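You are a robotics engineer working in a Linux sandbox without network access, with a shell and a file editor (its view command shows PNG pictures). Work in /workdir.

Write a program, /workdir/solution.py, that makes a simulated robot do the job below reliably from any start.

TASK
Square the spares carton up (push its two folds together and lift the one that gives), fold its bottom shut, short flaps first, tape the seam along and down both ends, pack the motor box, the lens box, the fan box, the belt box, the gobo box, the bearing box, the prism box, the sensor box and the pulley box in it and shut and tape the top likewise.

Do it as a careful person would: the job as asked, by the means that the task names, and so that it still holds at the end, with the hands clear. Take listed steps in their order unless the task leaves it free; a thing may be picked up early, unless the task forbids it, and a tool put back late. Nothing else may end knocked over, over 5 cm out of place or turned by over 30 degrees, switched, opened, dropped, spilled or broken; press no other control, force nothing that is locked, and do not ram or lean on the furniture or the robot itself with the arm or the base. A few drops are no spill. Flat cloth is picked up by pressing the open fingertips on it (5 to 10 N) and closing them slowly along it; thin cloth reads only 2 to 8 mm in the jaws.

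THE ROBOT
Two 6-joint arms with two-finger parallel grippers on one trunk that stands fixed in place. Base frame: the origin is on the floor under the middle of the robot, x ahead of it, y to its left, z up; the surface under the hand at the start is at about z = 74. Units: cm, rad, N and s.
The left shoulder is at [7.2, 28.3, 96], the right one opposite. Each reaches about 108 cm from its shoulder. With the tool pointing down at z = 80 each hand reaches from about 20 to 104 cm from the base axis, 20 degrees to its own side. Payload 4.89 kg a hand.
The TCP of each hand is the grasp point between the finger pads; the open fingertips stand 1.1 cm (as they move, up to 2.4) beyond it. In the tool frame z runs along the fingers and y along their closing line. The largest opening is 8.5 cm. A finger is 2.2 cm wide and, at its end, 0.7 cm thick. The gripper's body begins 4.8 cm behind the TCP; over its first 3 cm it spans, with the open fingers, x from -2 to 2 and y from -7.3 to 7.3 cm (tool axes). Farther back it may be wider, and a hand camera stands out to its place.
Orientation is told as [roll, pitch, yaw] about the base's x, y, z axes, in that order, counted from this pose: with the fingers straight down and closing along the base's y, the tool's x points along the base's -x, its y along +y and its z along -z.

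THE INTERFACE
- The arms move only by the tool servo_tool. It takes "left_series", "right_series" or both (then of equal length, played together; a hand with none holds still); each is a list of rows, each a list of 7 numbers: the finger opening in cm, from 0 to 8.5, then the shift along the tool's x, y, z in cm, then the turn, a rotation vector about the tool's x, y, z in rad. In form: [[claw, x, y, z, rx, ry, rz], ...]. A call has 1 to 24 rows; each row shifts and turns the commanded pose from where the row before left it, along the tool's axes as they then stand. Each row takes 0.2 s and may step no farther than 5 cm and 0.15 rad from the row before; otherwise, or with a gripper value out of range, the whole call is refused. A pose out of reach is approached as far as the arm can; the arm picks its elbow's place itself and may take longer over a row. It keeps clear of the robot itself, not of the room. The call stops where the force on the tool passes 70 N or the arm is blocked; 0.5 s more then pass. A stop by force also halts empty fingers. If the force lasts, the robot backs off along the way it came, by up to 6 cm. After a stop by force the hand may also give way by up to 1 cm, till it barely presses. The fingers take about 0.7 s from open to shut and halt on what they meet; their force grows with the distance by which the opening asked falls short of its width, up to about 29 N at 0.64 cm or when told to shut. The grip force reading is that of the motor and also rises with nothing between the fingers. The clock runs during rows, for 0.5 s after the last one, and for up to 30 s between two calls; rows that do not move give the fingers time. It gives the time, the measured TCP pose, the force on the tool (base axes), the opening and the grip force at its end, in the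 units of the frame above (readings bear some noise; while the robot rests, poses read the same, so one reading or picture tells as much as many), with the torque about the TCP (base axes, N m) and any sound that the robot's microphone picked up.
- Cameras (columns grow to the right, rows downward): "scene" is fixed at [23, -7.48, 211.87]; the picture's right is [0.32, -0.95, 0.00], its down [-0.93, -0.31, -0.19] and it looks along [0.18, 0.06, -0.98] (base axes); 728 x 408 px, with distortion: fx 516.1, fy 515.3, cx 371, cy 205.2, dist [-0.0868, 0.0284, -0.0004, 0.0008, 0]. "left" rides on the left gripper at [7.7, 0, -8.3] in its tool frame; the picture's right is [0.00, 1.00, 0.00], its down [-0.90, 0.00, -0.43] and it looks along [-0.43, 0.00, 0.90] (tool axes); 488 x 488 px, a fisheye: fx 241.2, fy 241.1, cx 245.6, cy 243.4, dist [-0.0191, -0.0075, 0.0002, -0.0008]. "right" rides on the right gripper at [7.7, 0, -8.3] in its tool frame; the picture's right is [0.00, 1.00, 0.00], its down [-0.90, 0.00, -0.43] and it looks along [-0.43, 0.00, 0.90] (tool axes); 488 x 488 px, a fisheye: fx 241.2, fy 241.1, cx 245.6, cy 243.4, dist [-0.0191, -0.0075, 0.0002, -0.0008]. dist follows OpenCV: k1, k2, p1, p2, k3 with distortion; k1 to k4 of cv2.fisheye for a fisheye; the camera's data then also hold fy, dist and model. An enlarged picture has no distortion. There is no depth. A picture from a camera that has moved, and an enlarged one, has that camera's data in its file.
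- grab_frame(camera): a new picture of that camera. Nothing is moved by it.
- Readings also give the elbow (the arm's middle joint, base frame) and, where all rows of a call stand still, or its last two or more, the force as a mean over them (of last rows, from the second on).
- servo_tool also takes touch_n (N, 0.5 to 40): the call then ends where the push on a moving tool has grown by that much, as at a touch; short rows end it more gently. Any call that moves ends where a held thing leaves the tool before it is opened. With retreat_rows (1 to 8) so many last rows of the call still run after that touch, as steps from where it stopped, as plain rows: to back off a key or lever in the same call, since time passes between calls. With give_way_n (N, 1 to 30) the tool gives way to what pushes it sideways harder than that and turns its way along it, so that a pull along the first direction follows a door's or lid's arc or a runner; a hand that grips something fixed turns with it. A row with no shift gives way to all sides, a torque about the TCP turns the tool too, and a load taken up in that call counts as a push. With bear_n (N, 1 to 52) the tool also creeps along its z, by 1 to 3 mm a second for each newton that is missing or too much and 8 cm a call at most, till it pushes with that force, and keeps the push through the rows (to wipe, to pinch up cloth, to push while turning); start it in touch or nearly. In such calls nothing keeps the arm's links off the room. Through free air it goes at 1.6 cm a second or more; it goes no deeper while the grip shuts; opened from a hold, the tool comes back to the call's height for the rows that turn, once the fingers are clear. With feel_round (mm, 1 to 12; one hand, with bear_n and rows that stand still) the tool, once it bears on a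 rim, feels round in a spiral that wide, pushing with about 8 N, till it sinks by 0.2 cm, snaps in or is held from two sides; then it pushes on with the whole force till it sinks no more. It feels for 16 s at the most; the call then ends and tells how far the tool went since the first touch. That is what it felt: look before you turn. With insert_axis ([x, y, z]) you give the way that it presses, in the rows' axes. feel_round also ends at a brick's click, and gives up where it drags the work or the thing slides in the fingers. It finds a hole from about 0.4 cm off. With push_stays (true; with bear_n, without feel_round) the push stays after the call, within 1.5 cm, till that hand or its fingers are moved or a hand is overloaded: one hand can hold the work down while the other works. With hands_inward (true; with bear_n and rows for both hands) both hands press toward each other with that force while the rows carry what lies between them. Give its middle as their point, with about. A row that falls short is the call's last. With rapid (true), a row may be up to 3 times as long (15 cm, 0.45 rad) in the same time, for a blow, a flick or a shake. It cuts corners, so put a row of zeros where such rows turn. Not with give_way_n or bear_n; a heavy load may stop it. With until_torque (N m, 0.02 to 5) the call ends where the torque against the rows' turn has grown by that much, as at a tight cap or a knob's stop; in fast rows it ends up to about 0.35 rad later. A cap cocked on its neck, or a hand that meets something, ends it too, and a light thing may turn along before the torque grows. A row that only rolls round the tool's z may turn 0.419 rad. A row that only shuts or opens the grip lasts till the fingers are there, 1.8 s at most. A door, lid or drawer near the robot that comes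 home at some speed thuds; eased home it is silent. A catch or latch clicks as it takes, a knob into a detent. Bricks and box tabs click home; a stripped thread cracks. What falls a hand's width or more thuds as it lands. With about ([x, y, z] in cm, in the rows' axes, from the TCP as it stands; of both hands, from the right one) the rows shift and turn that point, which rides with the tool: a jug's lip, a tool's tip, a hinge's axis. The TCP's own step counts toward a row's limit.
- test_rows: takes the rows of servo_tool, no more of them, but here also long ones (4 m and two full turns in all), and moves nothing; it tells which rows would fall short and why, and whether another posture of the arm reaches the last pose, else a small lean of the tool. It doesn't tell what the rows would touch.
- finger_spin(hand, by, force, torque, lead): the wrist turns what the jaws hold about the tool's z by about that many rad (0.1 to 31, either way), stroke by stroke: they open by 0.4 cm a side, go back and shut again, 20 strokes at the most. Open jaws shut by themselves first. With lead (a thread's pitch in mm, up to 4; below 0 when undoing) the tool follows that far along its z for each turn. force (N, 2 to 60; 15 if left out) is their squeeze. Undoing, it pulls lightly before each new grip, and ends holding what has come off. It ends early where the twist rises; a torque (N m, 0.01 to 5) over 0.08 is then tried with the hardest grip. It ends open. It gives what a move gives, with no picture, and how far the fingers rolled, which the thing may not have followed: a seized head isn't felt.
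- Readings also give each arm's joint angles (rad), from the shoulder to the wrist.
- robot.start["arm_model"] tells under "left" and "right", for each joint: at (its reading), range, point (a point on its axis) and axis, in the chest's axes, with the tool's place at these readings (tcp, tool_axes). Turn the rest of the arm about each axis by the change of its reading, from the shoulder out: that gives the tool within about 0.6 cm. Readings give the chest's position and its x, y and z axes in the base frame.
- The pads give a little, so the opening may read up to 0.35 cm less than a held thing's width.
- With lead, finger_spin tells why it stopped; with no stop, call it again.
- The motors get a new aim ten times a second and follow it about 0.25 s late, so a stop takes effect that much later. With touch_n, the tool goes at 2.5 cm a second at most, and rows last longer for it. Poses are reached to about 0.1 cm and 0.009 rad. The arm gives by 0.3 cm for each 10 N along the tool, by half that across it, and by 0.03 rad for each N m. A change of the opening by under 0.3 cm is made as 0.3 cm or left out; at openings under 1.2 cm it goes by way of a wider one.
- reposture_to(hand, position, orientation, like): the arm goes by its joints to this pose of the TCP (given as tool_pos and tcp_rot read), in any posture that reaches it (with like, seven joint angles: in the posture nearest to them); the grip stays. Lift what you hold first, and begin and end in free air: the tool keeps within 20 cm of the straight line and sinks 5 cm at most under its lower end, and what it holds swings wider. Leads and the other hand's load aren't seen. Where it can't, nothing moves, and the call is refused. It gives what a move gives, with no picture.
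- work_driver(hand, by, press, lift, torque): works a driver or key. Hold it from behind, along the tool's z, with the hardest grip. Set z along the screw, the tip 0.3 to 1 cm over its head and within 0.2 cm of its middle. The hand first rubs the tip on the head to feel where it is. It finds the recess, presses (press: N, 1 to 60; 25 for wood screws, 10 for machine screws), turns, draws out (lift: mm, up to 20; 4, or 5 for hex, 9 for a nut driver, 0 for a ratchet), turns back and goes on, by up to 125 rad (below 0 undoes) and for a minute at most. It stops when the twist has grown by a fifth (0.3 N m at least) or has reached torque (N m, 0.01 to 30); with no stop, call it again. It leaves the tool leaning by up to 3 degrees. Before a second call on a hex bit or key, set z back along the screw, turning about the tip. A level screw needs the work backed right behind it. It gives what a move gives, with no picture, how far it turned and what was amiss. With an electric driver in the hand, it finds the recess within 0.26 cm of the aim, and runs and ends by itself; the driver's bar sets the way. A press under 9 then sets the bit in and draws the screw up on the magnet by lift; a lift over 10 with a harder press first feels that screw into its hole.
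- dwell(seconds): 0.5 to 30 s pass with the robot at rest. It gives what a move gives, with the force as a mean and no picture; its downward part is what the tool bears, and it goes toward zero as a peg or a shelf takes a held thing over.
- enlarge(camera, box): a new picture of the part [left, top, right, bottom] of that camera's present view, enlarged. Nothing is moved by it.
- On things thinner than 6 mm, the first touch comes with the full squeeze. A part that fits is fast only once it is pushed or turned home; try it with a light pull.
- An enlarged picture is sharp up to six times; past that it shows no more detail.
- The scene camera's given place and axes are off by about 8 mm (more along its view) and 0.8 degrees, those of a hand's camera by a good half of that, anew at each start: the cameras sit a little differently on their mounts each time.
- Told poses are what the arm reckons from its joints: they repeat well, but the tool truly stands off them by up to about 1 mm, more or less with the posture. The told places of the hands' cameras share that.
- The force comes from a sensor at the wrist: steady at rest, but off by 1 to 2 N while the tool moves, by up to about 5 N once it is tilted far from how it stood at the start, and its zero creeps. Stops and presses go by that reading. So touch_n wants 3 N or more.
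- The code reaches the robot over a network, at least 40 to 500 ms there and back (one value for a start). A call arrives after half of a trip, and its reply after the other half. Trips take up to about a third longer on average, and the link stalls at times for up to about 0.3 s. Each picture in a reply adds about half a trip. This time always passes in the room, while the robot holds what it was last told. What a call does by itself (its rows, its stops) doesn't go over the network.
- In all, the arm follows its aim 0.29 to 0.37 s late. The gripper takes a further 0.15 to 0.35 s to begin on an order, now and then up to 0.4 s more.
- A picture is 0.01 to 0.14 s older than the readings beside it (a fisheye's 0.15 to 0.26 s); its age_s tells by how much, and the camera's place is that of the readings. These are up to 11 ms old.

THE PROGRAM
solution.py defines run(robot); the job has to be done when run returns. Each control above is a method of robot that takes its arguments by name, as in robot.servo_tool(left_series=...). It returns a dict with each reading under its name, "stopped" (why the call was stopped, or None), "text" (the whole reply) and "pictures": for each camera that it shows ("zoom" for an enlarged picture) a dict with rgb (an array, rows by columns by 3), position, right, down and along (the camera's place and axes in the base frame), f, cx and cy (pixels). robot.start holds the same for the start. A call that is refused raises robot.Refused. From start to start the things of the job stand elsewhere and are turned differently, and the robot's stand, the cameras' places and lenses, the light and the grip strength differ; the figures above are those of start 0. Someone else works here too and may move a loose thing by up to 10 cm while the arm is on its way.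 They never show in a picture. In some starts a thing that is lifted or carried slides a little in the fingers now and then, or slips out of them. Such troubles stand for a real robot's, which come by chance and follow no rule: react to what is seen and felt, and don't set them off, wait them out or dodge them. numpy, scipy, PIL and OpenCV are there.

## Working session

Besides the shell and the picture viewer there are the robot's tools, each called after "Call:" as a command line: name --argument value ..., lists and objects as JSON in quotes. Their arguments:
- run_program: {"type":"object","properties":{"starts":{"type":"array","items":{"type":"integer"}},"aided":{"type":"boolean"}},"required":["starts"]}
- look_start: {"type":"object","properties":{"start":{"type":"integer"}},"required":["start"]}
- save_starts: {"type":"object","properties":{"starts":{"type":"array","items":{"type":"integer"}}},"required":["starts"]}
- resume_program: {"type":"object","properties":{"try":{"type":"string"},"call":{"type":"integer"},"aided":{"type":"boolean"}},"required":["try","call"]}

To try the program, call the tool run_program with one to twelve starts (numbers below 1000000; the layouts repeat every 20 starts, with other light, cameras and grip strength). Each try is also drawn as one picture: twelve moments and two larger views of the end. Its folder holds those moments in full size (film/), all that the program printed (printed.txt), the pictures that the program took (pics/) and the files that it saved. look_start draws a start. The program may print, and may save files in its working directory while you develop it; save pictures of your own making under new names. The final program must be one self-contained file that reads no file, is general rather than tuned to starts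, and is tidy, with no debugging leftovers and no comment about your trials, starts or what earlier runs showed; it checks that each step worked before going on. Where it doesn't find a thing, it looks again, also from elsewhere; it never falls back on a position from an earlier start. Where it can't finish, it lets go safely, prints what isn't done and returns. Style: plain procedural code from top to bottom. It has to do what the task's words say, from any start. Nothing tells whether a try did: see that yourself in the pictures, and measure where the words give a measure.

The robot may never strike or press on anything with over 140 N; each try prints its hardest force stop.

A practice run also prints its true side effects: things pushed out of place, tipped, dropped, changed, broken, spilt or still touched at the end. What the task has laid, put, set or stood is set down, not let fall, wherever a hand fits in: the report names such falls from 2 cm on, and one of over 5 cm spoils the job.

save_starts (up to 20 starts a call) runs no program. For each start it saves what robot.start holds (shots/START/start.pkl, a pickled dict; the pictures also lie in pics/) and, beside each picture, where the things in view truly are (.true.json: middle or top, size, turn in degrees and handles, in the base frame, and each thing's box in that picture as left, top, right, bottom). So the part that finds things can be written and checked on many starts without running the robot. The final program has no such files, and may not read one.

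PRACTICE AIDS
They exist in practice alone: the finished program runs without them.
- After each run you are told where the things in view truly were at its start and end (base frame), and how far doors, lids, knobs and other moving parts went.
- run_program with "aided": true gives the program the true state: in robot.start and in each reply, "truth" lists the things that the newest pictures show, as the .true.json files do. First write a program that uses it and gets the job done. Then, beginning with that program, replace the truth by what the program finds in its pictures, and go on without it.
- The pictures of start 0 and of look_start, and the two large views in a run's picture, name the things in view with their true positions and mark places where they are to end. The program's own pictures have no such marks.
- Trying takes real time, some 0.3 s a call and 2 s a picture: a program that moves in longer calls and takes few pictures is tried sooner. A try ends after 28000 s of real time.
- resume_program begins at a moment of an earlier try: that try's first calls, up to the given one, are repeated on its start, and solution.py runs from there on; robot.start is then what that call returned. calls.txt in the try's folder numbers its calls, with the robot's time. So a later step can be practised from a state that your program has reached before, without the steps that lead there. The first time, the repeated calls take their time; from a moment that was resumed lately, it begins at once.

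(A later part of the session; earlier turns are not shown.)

```bash
cd /workdir/dev && ls -la
```

```text
total 248
drwxr-xr-x 2 agent agent  4096 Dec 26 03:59 .
drwxr-xr-x 8 agent agent  4096 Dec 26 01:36 ..
-rw-r--r-- 1 agent agent  3275 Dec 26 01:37 cam.py
-rw-r--r-- 1 agent agent   551 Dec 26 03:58 d1.py
-rw-r--r-- 1 agent agent  1489 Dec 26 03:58 d2.py
-rw-r--r-- 1 agent agent  1093 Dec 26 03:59 d3.py
-rw-r--r-- 1 agent agent  3921 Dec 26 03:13 dbg.py
-rw-r--r-- 1 agent agent  2426 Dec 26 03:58 dry.py
-rw-r--r-- 1 agent agent  1146 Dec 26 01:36 e1.py
-rw-r--r-- 1 agent agent   456 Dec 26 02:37 e10.py
-rw-r--r-- 1 agent agent  1071 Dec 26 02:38 e11.py
-rw-r--r-- 1 agent agent   353 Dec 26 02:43 e12.py
-rw-r--r-- 1 agent agent   529 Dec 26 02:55 e13.py
-rw-r--r-- 1 agent agent   959 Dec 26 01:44 e2.py
-rw-r--r-- 1 agent agent   488 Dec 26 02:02 e3.py
-rw-r--r-- 1 agent agent  1039 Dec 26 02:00 e4.py
-rw-r--r-- 1 agent agent   627 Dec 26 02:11 e5.py
-rw-r--r-- 1 agent agent   583 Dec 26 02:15 e6.py
-rw-r--r-- 1 agent agent  1555 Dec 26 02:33 e7.py
-rw-r--r-- 1 agent agent  1043 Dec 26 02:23 e8.py
-rw-r--r-- 1 agent agent  1176 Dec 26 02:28 e9.py
-rw-r--r-- 1 agent agent   717 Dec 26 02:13 fl0.py
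-rw-r--r-- 1 agent agent  1679 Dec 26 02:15 gun0.py
-rw-r--r-- 1 agent agent  1954 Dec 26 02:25 kin.py
-rw-r--r-- 1 agent agent   293 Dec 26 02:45 lay.py
-rw-r--r-- 1 agent agent  8849 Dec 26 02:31 lib0.py
-rwxr-xr-x 1 agent agent    93 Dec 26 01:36 mk.sh
-rw-r--r-- 1 agent agent  1478 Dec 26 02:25 model0.py
-rw-r--r-- 1 agent agent   823 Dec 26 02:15 mont.py
-rw-r--r-- 1 agent agent   352 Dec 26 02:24 o1.py
-rw-r--r-- 1 agent agent  1092 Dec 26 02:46 o2.py
-rw-r--r-- 1 agent agent  1442 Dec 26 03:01 o3.py
-rw-r--r-- 1 agent agent   482 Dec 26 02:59 o4.py
-rw-r--r-- 1 agent agent  1510 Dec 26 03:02 o5.py
-rw-r--r-- 1 agent agent  2199 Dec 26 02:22 off.py
-rw-r--r-- 1 agent agent  1212 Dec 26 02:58 ov.py
-rw-r--r-- 1 agent agent  6091 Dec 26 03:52 p1.py
-rw-r--r-- 1 agent agent 15145 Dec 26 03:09 p2.py
-rw-r--r-- 1 agent agent 17968 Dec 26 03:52 p3.py
-rw-r--r-- 1 agent agent  9611 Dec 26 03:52 p4.py
-rw-r--r-- 1 agent agent   914 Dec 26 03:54 qv.py
-rw-r--r-- 1 agent agent   401 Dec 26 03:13 rs.py
-rw-r--r-- 1 agent agent  3007 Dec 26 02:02 sq0.py
-rw-r--r-- 1 agent agent  3884 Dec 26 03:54 st.py
-rw-r--r-- 1 agent agent   502 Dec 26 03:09 t1.py
-rw-r--r-- 1 agent agent   686 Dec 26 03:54 t2.py
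-rw-r--r-- 1 agent agent   665 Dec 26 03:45 t3.py
-rw-r--r-- 1 agent agent  1147 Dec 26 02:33 tp0.py
```

```bash
cd /workdir/dev && cat p1.py
```

```text
"""Squares up, tapes, packs and seals the spares carton with two arms."""
import re

import cv2
import numpy as np
from scipy.optimize import least_squares, linear_sum_assignment
from scipy.spatial.transform import Rotation

HANDS = ('left', 'right')
UP = np.array([0.0, 0.0, 1.0])
DOWN = np.diag([-1.0, 1.0, -1.0])        # tool axes with the fingers straight down
S = {}                                   # the robot, its last reading and what is known of the scene

# The carton, in cm: inner length and width, the walls' height, the flaps' depth, the card's thickness.
LENGTH, WIDTH, WALL, FLAP, CARD = 22.0, 15.0, 9.6, 7.5, 0.35
FLAT_LENGTH, TUBE = LENGTH + WIDTH, WALL + 2 * FLAP

# The boxes in the order of packing: size and colour.
BOXES = {
    'motor': ((4.6, 4.6, 3.6), (70, 70, 72)),
    'lens': ((4.2, 4.2, 3.2), (232, 232, 228)),
    'fan': ((4.5, 4.5, 2.4), (75, 130, 205)),
    'belt': ((4.0, 5.2, 2.2), (238, 206, 55)),
    'gobo': ((3.8, 3.8, 2.0), (140, 95, 185)),
    'bearing': ((3.4, 3.4, 2.8), (220, 80, 75)),
    'prism': ((4.0, 4.0, 3.0), (85, 162, 100)),
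    'sensor': ((3.2, 5.0, 2.0), (240, 148, 52)),
    'pulley': ((3.2, 3.2, 2.6), (172, 174, 178)),
}

# The tape gun's own frame has x toward its nose and y toward its roll.
HUB = np.array([3.6, 0.9, 5.4])


class Trouble(Exception):
    """A step did not work and cannot be repaired."""


# ---------------------------------------------------------------- geometry

def vec(*v):
    return np.array(v, float)


def unit(v):
    return np.asarray(v, float) / np.linalg.norm(v)


def rot(axis, deg):
    return Rotation.from_rotvec(unit(axis) * np.radians(deg)).as_matrix()


def wrap(deg, period=360.0):
    return (deg + period / 2) % period - period / 2


def axes(yaw):
    """The level directions along and across a heading."""
    R = rot(UP, yaw)
    return R[:, 0], R[:, 1]


def down(yaw):
    return rot(UP, yaw) @ DOWN


def leaning(out, deg):
    """Tool axes with the camera side facing `out` and the hand leaning that way."""
    t = np.radians(deg)
    z = -out * np.sin(t) - UP * np.cos(t)
    x = out * np.cos(t) - UP * np.sin(t)
    return np.column_stack([x, np.cross(z, x), z])


def turn_between(a, b):
    return Rotation.from_matrix(a.T @ b).as_rotvec()


def above(p, height):
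    """The point at that height over the table, over p."""
    return vec(p[0], p[1], S['table'] + height)


def tip_reach(gap):
    """How far the fingertips stand beyond the TCP at an opening."""
    return float(np.interp(gap, [0, 2, 4, 6, 8.5], [2.4, 2.35, 2.2, 1.85, 1.1]))


# ---------------------------------------------------------------- moving

def call(name, **args):
    reply = getattr(S['robot'], name)(**args)
    if 'left_tool_pos' in reply:
        S['reading'] = reply
    S['heard'] += str(reply.get('heard') or '')
    S['moved'] = name in ('servo_tool', 'reposture_to')
    return reply


def pose(hand):
    r = S['reading']
    return vec(*r[hand + '_tool_pos']), Rotation.from_euler('xyz', r[hand + '_tcp_rot']).as_matrix() @ DOWN


def force(hand):
    return vec(*S['reading'][hand + '_wrist_force'])


def gap(hand):
    return S['reading'][hand + '_finger_gap']


def rest(seconds=0.5):
    call('dwell', seconds=seconds)


def plan(ways, step, turn):
    """Each hand's states at short steps through its waypoints, and the waypoint that each step leads to."""
    path = {h: [S['aim'][h] + (S['opening'][h],)] for h in ways}
    leads_to = []
    for i in range(max(map(len, ways.values()))):
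        legs = {h: (path[h][-1], w[min(i, len(w) - 1)]) for h, w in ways.items()}
        n = int(np.ceil(max(max(np.linalg.norm(b[0] - a[0]) / step, np.linalg.norm(turn_between(a[1], b[1])) / turn, 1)
                            for a, b in legs.values())))
        leads_to += [i] * n
        for h, (a, b) in legs.items():
            spin = turn_between(a[1], b[1])
            path[h] += [(a[0] + (b[0] - a[0]) * t, a[1] @ Rotation.from_rotvec(spin * t).as_matrix(),
                         b[2] if len(b) > 2 else a[2]) for t in np.arange(1, n + 1) / n]
    return path, leads_to


def arrived(hand):
    (p, R), (aim, aim_axes) = pose(hand), S['aim'][hand]
    slack = 1 + np.linalg.norm(force(hand)) / 15
    return np.linalg.norm(p - aim) < 0.7 * slack and np.linalg.norm(turn_between(R, aim_axes)) < 0.05 * slack


def move(left=None, right=None, step=4.0, turn=0.14, **options):
    """Drives the hands together through waypoints (position, axes[, opening]).

    Returns why the move ended early, or None. It goes on when something merely leaves the fingers."""
    ways = {h: [w] if isinstance(w, tuple) else w for h, w in zip(HANDS, (left, right)) if w is not None}
    path, leads_to = plan(ways, step, turn)
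    for i in range(0, len(leads_to), 24):
        series = {}
        for h in ways:
            part = path[h][i:i + 25]
            series[h + '_series'] = [[float(v) for v in (b[2], *a[1].T @ (b[0] - a[0]), *turn_between(a[1], b[1]))]
                                     for a, b in zip(part, part[1:])]
            S['aim'][h], S['opening'][h] = part[-1][:2], part[-1][2]
        why = call('servo_tool', **series, **options)['stopped']
        if why:
            S['aim'] = {h: pose(h) for h in HANDS}
            if 'held thing' not in why:
                return why
            row = re.search(r'row (\d+)', why)
            reached = leads_to[min(i + int(row[1]) - 1 if row else i, len(leads_to) - 1)]
            return move(**{h: w[min(reached, len(w) - 1):] for h, w in ways.items()}, step=step, turn=turn, **options)
        short = [h for h in ways if not arrived(h)]
        if short:
            S['aim'].update({h: pose(h) for h in short})
            return 'the %s hand fell short' % short[0]
    return None


def go(left=None, right=None, **options):
    """A move that has to arrive."""
    why = move(left, right, **options)
    if why:
        raise Trouble('a move was stopped: ' + why)


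def shifted(hand, by):
    p, R = S['aim'][hand]
    return p + by, R


def grip(hand, opening):
    move(**{hand: S['aim'][hand] + (opening,)})
```

```bash
cd /workdir/dev && cat p2.py
```

```text
# ---------------------------------------------------------------- cameras

LENS = vec(7.7, 0, -8.3)                 # a hand's camera in its tool frame
CLEAR_ROWS = 0.58                        # the share of a hand's picture above its fingers
MAP_MIDDLE, MAP_PER_CM = vec(55, -15), 3
MAP = np.stack(np.meshgrid(np.arange(-40, 40, 1 / MAP_PER_CM), np.arange(-65, 65, 1 / MAP_PER_CM), [0.0],
                           indexing='ij'), -1)[:, :, 0]


def corrected(picture, error):
    """The picture with its camera shifted and turned in the camera's own axes."""
    C = np.column_stack([picture['right'], picture['down'], picture['along']])
    turned = C @ Rotation.from_rotvec(np.radians(error[3:])).as_matrix()
    return dict(picture, position=picture['position'] + C @ error[:3],
                right=turned[:, 0], down=turned[:, 1], along=turned[:, 2])


def project(picture, points):
    d = np.asarray(points, float) - picture['position']
    x, y, z = d @ picture['right'], d @ picture['down'], d @ picture['along']
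    r = np.hypot(x, y) + 1e-9
    t = np.arctan2(r, z)
    s = t * np.polyval([*picture['dist'][::-1], 1], np.minimum(t * t, 1.5)) / r
    return np.stack([picture['cx'] + picture['f'] * x * s, picture['cy'] + picture['fy'] * y * s], -1)


def rays(picture, pixels):
    u, v = (pixels[..., 0] - picture['cx']) / picture['f'], (pixels[..., 1] - picture['cy']) / picture['fy']
    t = r = np.hypot(u, v) + 1e-9
    for _ in range(6):
        t = r / np.polyval([*picture['dist'][::-1], 1], t * t)
    local = np.stack([u / r * np.sin(t), v / r * np.sin(t), np.cos(t)], -1)
    return local @ np.array([picture['right'], picture['down'], picture['along']])


def in_view(picture, pixels):
    rows, cols = picture['rgb'].shape[:2]
    return ((np.hypot(pixels[..., 0] - cols / 2, pixels[..., 1] - rows / 2) < 0.47 * cols)
            & (pixels[..., 1] < CLEAR_ROWS * rows))


def sample(image, pixels):
    """The image's values at any array of pixel positions."""
    flat = pixels.reshape(-1, 2).astype(np.float32)
    padded = np.resize(flat, (-(-len(flat) // 1000), 1000, 2))
    values = cv2.remap(image, padded, None, cv2.INTER_LINEAR, borderMode=cv2.BORDER_REPLICATE)
    return values.reshape(-1, *image.shape[2:])[:len(flat)].reshape(*pixels.shape[:-1], *image.shape[2:])


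def level_grid(centre, half, per_cm):
    """Points of a level square; rows run along x and columns along y."""
    k = np.arange(-half * per_cm, half * per_cm + 1) / per_cm
    return centre + np.stack([*np.meshgrid(k, k, indexing='ij'), np.zeros((len(k), len(k)))], -1)


def mount_error(pictures, centre):
    """The camera's error on its mount, from marks that several views share."""
    grid = level_grid(centre, 32, 8)
    sift = cv2.SIFT_create(nfeatures=1200, contrastThreshold=0.012)
    marks = []
    for p in pictures:
        pixels = project(p, grid)
        grey = cv2.cvtColor(sample(p['rgb'], pixels), cv2.COLOR_RGB2GRAY)
        keys, codes = sift.detectAndCompute(grey, in_view(p, pixels).astype(np.uint8))
        at = sample(grid.astype(np.float32), np.array([k.pt for k in keys]) - 0.25)
        marks.append((at, project(p, at), codes))
    pairs = []
    for i in range(len(pictures)):
        for j in range(i):
            (a, pa, ca), (b, pb, cb) = marks[i], marks[j]
            near = np.linalg.norm(a[:, None] - b, axis=-1) < 7
            unlike = np.where(near, (ca ** 2).sum(1)[:, None] + (cb ** 2).sum(1) - 2 * ca @ cb.T, 1e6)
            best = unlike.argmin(1)
            two = np.sort(unlike, axis=1)[:, :2]
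            sure = (two[:, 0] < np.minimum(0.55 * two[:, 1], 6e4)) & (unlike.argmin(0)[best] == np.arange(len(a)))
            pairs.append((i, j, pa[sure], pb[best[sure]]))

    def misses(error):
        views = [corrected(p, error) for p in pictures]
        out = []
        for i, j, pa, pb in pairs:
            normal = np.cross(rays(views[i], pa), rays(views[j], pb))
            out.append(normal @ (views[i]['position'] - views[j]['position']) / np.linalg.norm(normal, axis=1))
        return np.concatenate(out)

    error = np.zeros(6)
    for scale in (0.5, 0.15, 0.06):
        error = least_squares(lambda e: np.r_[misses(e), np.repeat(0.04 * e, 12)], error, loss='cauchy', f_scale=scale).x
    return error, int((np.abs(misses(error)) < 0.1).sum())


def tones(rgb):
    """Log ratios red/green and blue/green, which shadows hardly change."""
    logs = np.log(np.asarray(rgb, np.float32) + 8)
    return logs[..., [0, 2]] - logs[..., 1:2]


def ramp(values, zero, one):
    return np.clip((values - zero) / (one - zero), 0, 1).astype(np.float32)


def prepared(picture, hand):
    """The picture with its true pose and with maps of bare table, cardboard and red."""
    smooth = cv2.GaussianBlur(picture['rgb'].astype(np.float32), (0, 0), 0.6)
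    red, blue = np.moveaxis(tones(smooth), -1, 0)
    table_red, table_blue = S['table tone'][hand]
    blue = blue - table_blue
    return dict(corrected(picture, S['mount'][hand]), smooth=smooth,
                bare=ramp(red / table_red, 0.4, 0.7) * ramp(np.abs(blue), 0.17, 0.09),
                card=ramp(red - blue, 0.6 * table_red + 0.05, 0.3),
                red=ramp(red + blue, 0.15, 0.55))


def photo(hand):
    if S['moved']:
        rest()
    return call('grab_frame', camera=hand)['pictures'][hand]


def view(hand):
    return prepared(photo(hand), hand)


def viewpoint(at, yaw, lean, distance):
    """The hand's pose that has its camera that far from a point and the point clear of the fingers."""
    R = leaning(-axes(yaw)[0], lean)
    return at - R[:, 2] * distance - R @ LENS, R


# ---------------------------------------------------------------- finding things

def placed(points, poses):
    """Points of a thing's own frame (z over the table) for each of its poses (x, y, yaw)."""
    poses = np.asarray(poses, float)[..., None, :]
    c, s = np.cos(np.radians(poses[..., 2])), np.sin(np.radians(poses[..., 2]))
    x, y, z = np.asarray(points, float).T
    return np.stack([poses[..., 0] + c * x - s * y, poses[..., 1] + s * x + c * y, S['table'] + z + 0 * c], -1)


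def own_frame(points, at):
    """The inverse of `placed`, for one pose."""
    return (points - above(at, 0)) @ rot(UP, at[2])


def contrasts(views, layer, outlines, poses, offset):
    """For each pose, the mean step of a map from just inside the outlines to just outside."""
    total, count = 0, 0
    for v, (points, normals) in zip(views, outlines):
        inner, outer = (project(v, placed(points + side * offset * normals, poses)) for side in (-1, 1))
        contrast = sample(v[layer], inner) - sample(v[layer], outer)
        if contrast.ndim == 3:
            contrast = np.tanh(np.linalg.norm(contrast, axis=-1) / 60)
        seen = in_view(v, inner) & in_view(v, outer)
        total, count = total + (contrast * seen).sum(1), count + seen.sum(1)
    return total / np.maximum(count, max(0.6 * count.max(), 1))


def fit(views, layer, outlines, guess, reach, swing, coarsest=2.0):
    """The pose whose outlines best part a map's inside from its outside, and that contrast.

    Each view has an outline of points and outward normals in the thing's own frame."""
    radius = max(np.linalg.norm(points[:, :2], axis=1).max() for points, _ in outlines)
    step, best = min(coarsest, reach / 3), np.array(guess, float)
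    while step > 0.035:
        turn = min(np.degrees(step / radius), swing / 2)
        moves = np.arange(-round(reach / step), round(reach / step) + 1) * step
        turns = np.arange(-round(swing / turn), round(swing / turn) + 1) * turn
        poses = best + np.stack(np.meshgrid(moves, moves, turns), -1).reshape(-1, 3)
        best = poses[contrasts(views, layer, outlines, poses, max(0.75 * step, 0.2)).argmax()]
        reach, swing, step = 1.5 * step, 1.5 * turn, step / 2
    return best, float(contrasts(views, layer, outlines, best[None], np.clip(radius / 20, 0.3, 0.7))[0])


def edge(a, b, normal, count):
    t = np.linspace(0.08, 0.92, count)[:, None]
    return vec(*a) * (1 - t) + vec(*b) * t, np.tile(unit(normal), (count, 1))


def joined(edges):
    return tuple(np.concatenate(part) for part in zip(*edges))


def rectangle(length, width, z, count=6):
    x, y = length / 2, width / 2
    return joined([edge((s * x, -y, z), (s * x, y, z), (s, 0, 0), count) for s in (-1, 1)]
                  + [edge((-x, s * y, z), (x, s * y, z), (0, s, 0), count) for s in (-1, 1)])


def silhouette(v, at, corners, count=7):
    """The outline of a block's eight corners (indexed [x][y][z]) as a view shows it."""
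    eye, middle = own_frame(v['position'], at), corners.mean((0, 1, 2))
    edges = []
    for axis in range(3):
        for a, b in np.moveaxis(corners, axis, 2).reshape(4, 2, 3):
            normal = unit(np.cross(b - a, a - eye))
            normal *= np.sign(normal @ (a - middle))
            if ((corners - a) @ normal).max() < 1e-3:
                edges.append(edge(a, b, normal, count))
    return joined(edges)


def block(length, width, low, high):
    return np.array([[[(x, y, z) for z in (low, high)] for y in (-width / 2, width / 2)]
                     for x in (-length / 2, length / 2)])


def fit_block(views, corners, guess, reach, swing):
    """The pose of a cardboard block of the given corners, and how well it fits."""
    for span, turn in ((reach, swing), (1.2, 4)):
        guess, score = fit(views, 'card', [silhouette(v, guess, corners) for v in views], guess, span, turn)
    return guess, score


def find_flat(views, guess, reach, swing):
    """The flat carton's middle, headed toward the end where its long wall lies on top."""
    at, _ = fit(views[:2], 'card', [rectangle(FLAT_LENGTH, TUBE, 0.8)] * 2, guess, reach, swing)
    corners = block(FLAT_LENGTH, TUBE, 0.0, 1.0)
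    at, score = fit(views, 'card', [silhouette(v, at, corners) for v in views], at, 1.2, 4)
    S['score'] = score
    if score < 0.4:
        return None
    darkness = []
    for side in (-1, 1):
        slots = np.array([(side * 3.5 + dx, y, 1.0) for y in (-11, -9, -7, 7, 9, 11) for dx in np.linspace(-1, 1, 17)])
        pixels = [project(v, placed(slots, at)).reshape(6, 17, 2) for v in views]
        lines = np.concatenate([sample(v['smooth'], p)[..., 0][in_view(v, p).all(1)] for v, p in zip(views, pixels)])
        darkness.append(np.mean(1 - lines.min(1) / lines.max(1)))
    return vec(at[0], at[1], wrap(at[2] + 180 * np.argmax(darkness)))


def find_gun(views, guess, reach, swing):
    """The pose of the tape gun as it lies on its side, from its red hub and handle."""
    round_it = np.array([axes(a)[0] for a in range(0, 360, 24)])
    hub = (HUB + 3.7 * round_it, round_it)
    handle = [edge((-15, -1.6 + 1.2 * s, 3.4), (-3, -1.6 + 1.2 * s, 3.4), (0, s, 0), 8) for s in (-1, 1)]
    at, _ = fit(views[:2], 'red', [joined([hub] + handle)] * 2, guess, reach, swing, 1.3)
    corners = block(12.8, 2.1, 1.4, 4.4) + (-8.7, -1.6, 0)
    outlines = []
    for v in views:
        points, normals = silhouette(v, at, corners, 8)
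        outlines.append(joined([hub, (points[points[:, 0] < -3], normals[points[:, 0] < -3])]))
    at, score = fit(views, 'red', outlines, at, 1.2, 6)
    S['score'] = score
    return at if score > 0.35 else None


def table_map(views):
    """For each cell of the map, whether some view shows bare table there, and how many views hold it."""
    cells = above(MAP_MIDDLE, 0.8) + MAP
    bare, seen = np.zeros((2, *MAP.shape[:2]), int)
    for v in views:
        pixels, d = project(v, cells), cells - v['position']
        good = in_view(v, pixels) & (np.hypot(d[..., 0], d[..., 1]) < -1.5 * d[..., 2])
        bare += good & (sample(v['bare'], pixels) > 0.6)
        seen += good
    return bare > 0.2 * seen, seen


def room(mask):
    """The distance in cm from each cell to the edge of a mask."""
    return cv2.distanceTransform(mask.astype(np.uint8), cv2.DIST_L2, 5) / MAP_PER_CM


def under(at, length, width):
    """The map's cells under a rectangle."""
    local = np.abs(own_frame(above(MAP_MIDDLE, 0) + MAP, at))
    return (local[..., 0] < length / 2) & (local[..., 1] < width / 2)


def colour_at(views, points):
    """The mean colour of the points in the views that have the least glare there."""
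    colours = np.array([np.median(sample(v['smooth'], p), axis=0)
                        for v in views for p in [project(v, points)] if in_view(v, p).all()])
    if not len(colours):
        return None
    return colours[np.argsort(colours.min(1))[:(len(colours) + 1) // 2]].mean(0)


def colour_gap(colour, name):
    """How far a colour is from a box's, under some light and glare."""
    light, glare = np.meshgrid(np.geomspace(0.5, 2, 15), np.linspace(0, 0.15, 7))
    tried = 255 * np.minimum(light[..., None] * ((vec(*BOXES[name][1]) / 255) ** 2.2 + glare[..., None]), 1) ** (1 / 2.2)
    return float((np.linalg.norm(tried - colour, axis=-1) + 80 * glare + 12 * np.abs(np.log(light))).min())


def is_box(views, name, at, size, base=0.0):
    """Whether the colour of the face there is like the named box's."""
    colour = colour_at(views, level_grid(above(at, base + size[2]), 1.2, 2.5).reshape(-1, 3))
    return colour is not None and colour_gap(colour, name) < min(colour_gap(colour, n) for n in BOXES) + 30


def find_boxes(views, names, hidden):
    """Where the named boxes stand on the table, outside the hidden cells: name -> (pose, size)."""
    bare, seen = table_map(views)
    taken = ~bare & ~hidden
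    depth = room(taken)
    wide = room(depth < 4.2) < 5.5
    depth[wide | (seen < 1)] = 0
    spots = []
    while depth.max() > 1.1 and len(spots) < 20:
        cell = np.unravel_index(depth.argmax(), depth.shape)
        centre, radius = above(MAP_MIDDLE, 2.4) + MAP[cell], depth[cell]
        depth[np.linalg.norm(MAP - MAP[cell], axis=-1) < radius + 1.4] = 0
        colour = colour_at(views, level_grid(centre, 1.2, 2.5).reshape(-1, 3))
        if colour is not None:
            spots.append((centre, radius, colour))
    if not spots:
        return {}
    cost = np.array([[colour_gap(colour, n) + 25 * abs(radius - 0.15 - min(BOXES[n][0][:2]) / 2)
                      for _, radius, colour in spots] for n in names])
    found = {}
    for i, j in zip(*linear_sum_assignment(np.minimum(cost, 110))):
        steepest = sorted(views, key=lambda v: unit(spots[j][0] - v['position'])[2])
        close = [v for v in steepest if in_view(v, project(v, spots[j][0]))][:3]
        box = fit_box(close, names[i], spots[j][0], 1.0)
        if cost[i, j] < 110 and box:
            found[names[i]] = box
    return found


def fit_box(views, name, near, reach, base=0.0):
    """A box's pose and its size as it stands, from the edges of its upper face."""
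    w, d, h = BOXES[name][0]
    fits = [(*fit(views, 'smooth', [rectangle(size[0], size[1], base + size[2])] * len(views),
                  vec(near[0], near[1], 0), reach, 45 if size[0] == size[1] else 90, 0.4), size)
            for size in sorted({(w, d, h), (w, h, d), (d, h, w)})]
    at, score, size = max(fits, key=lambda f: f[1] + 0.08 * (f[2] == (w, d, h)))
    return (at, size) if score > 0.5 else None
```

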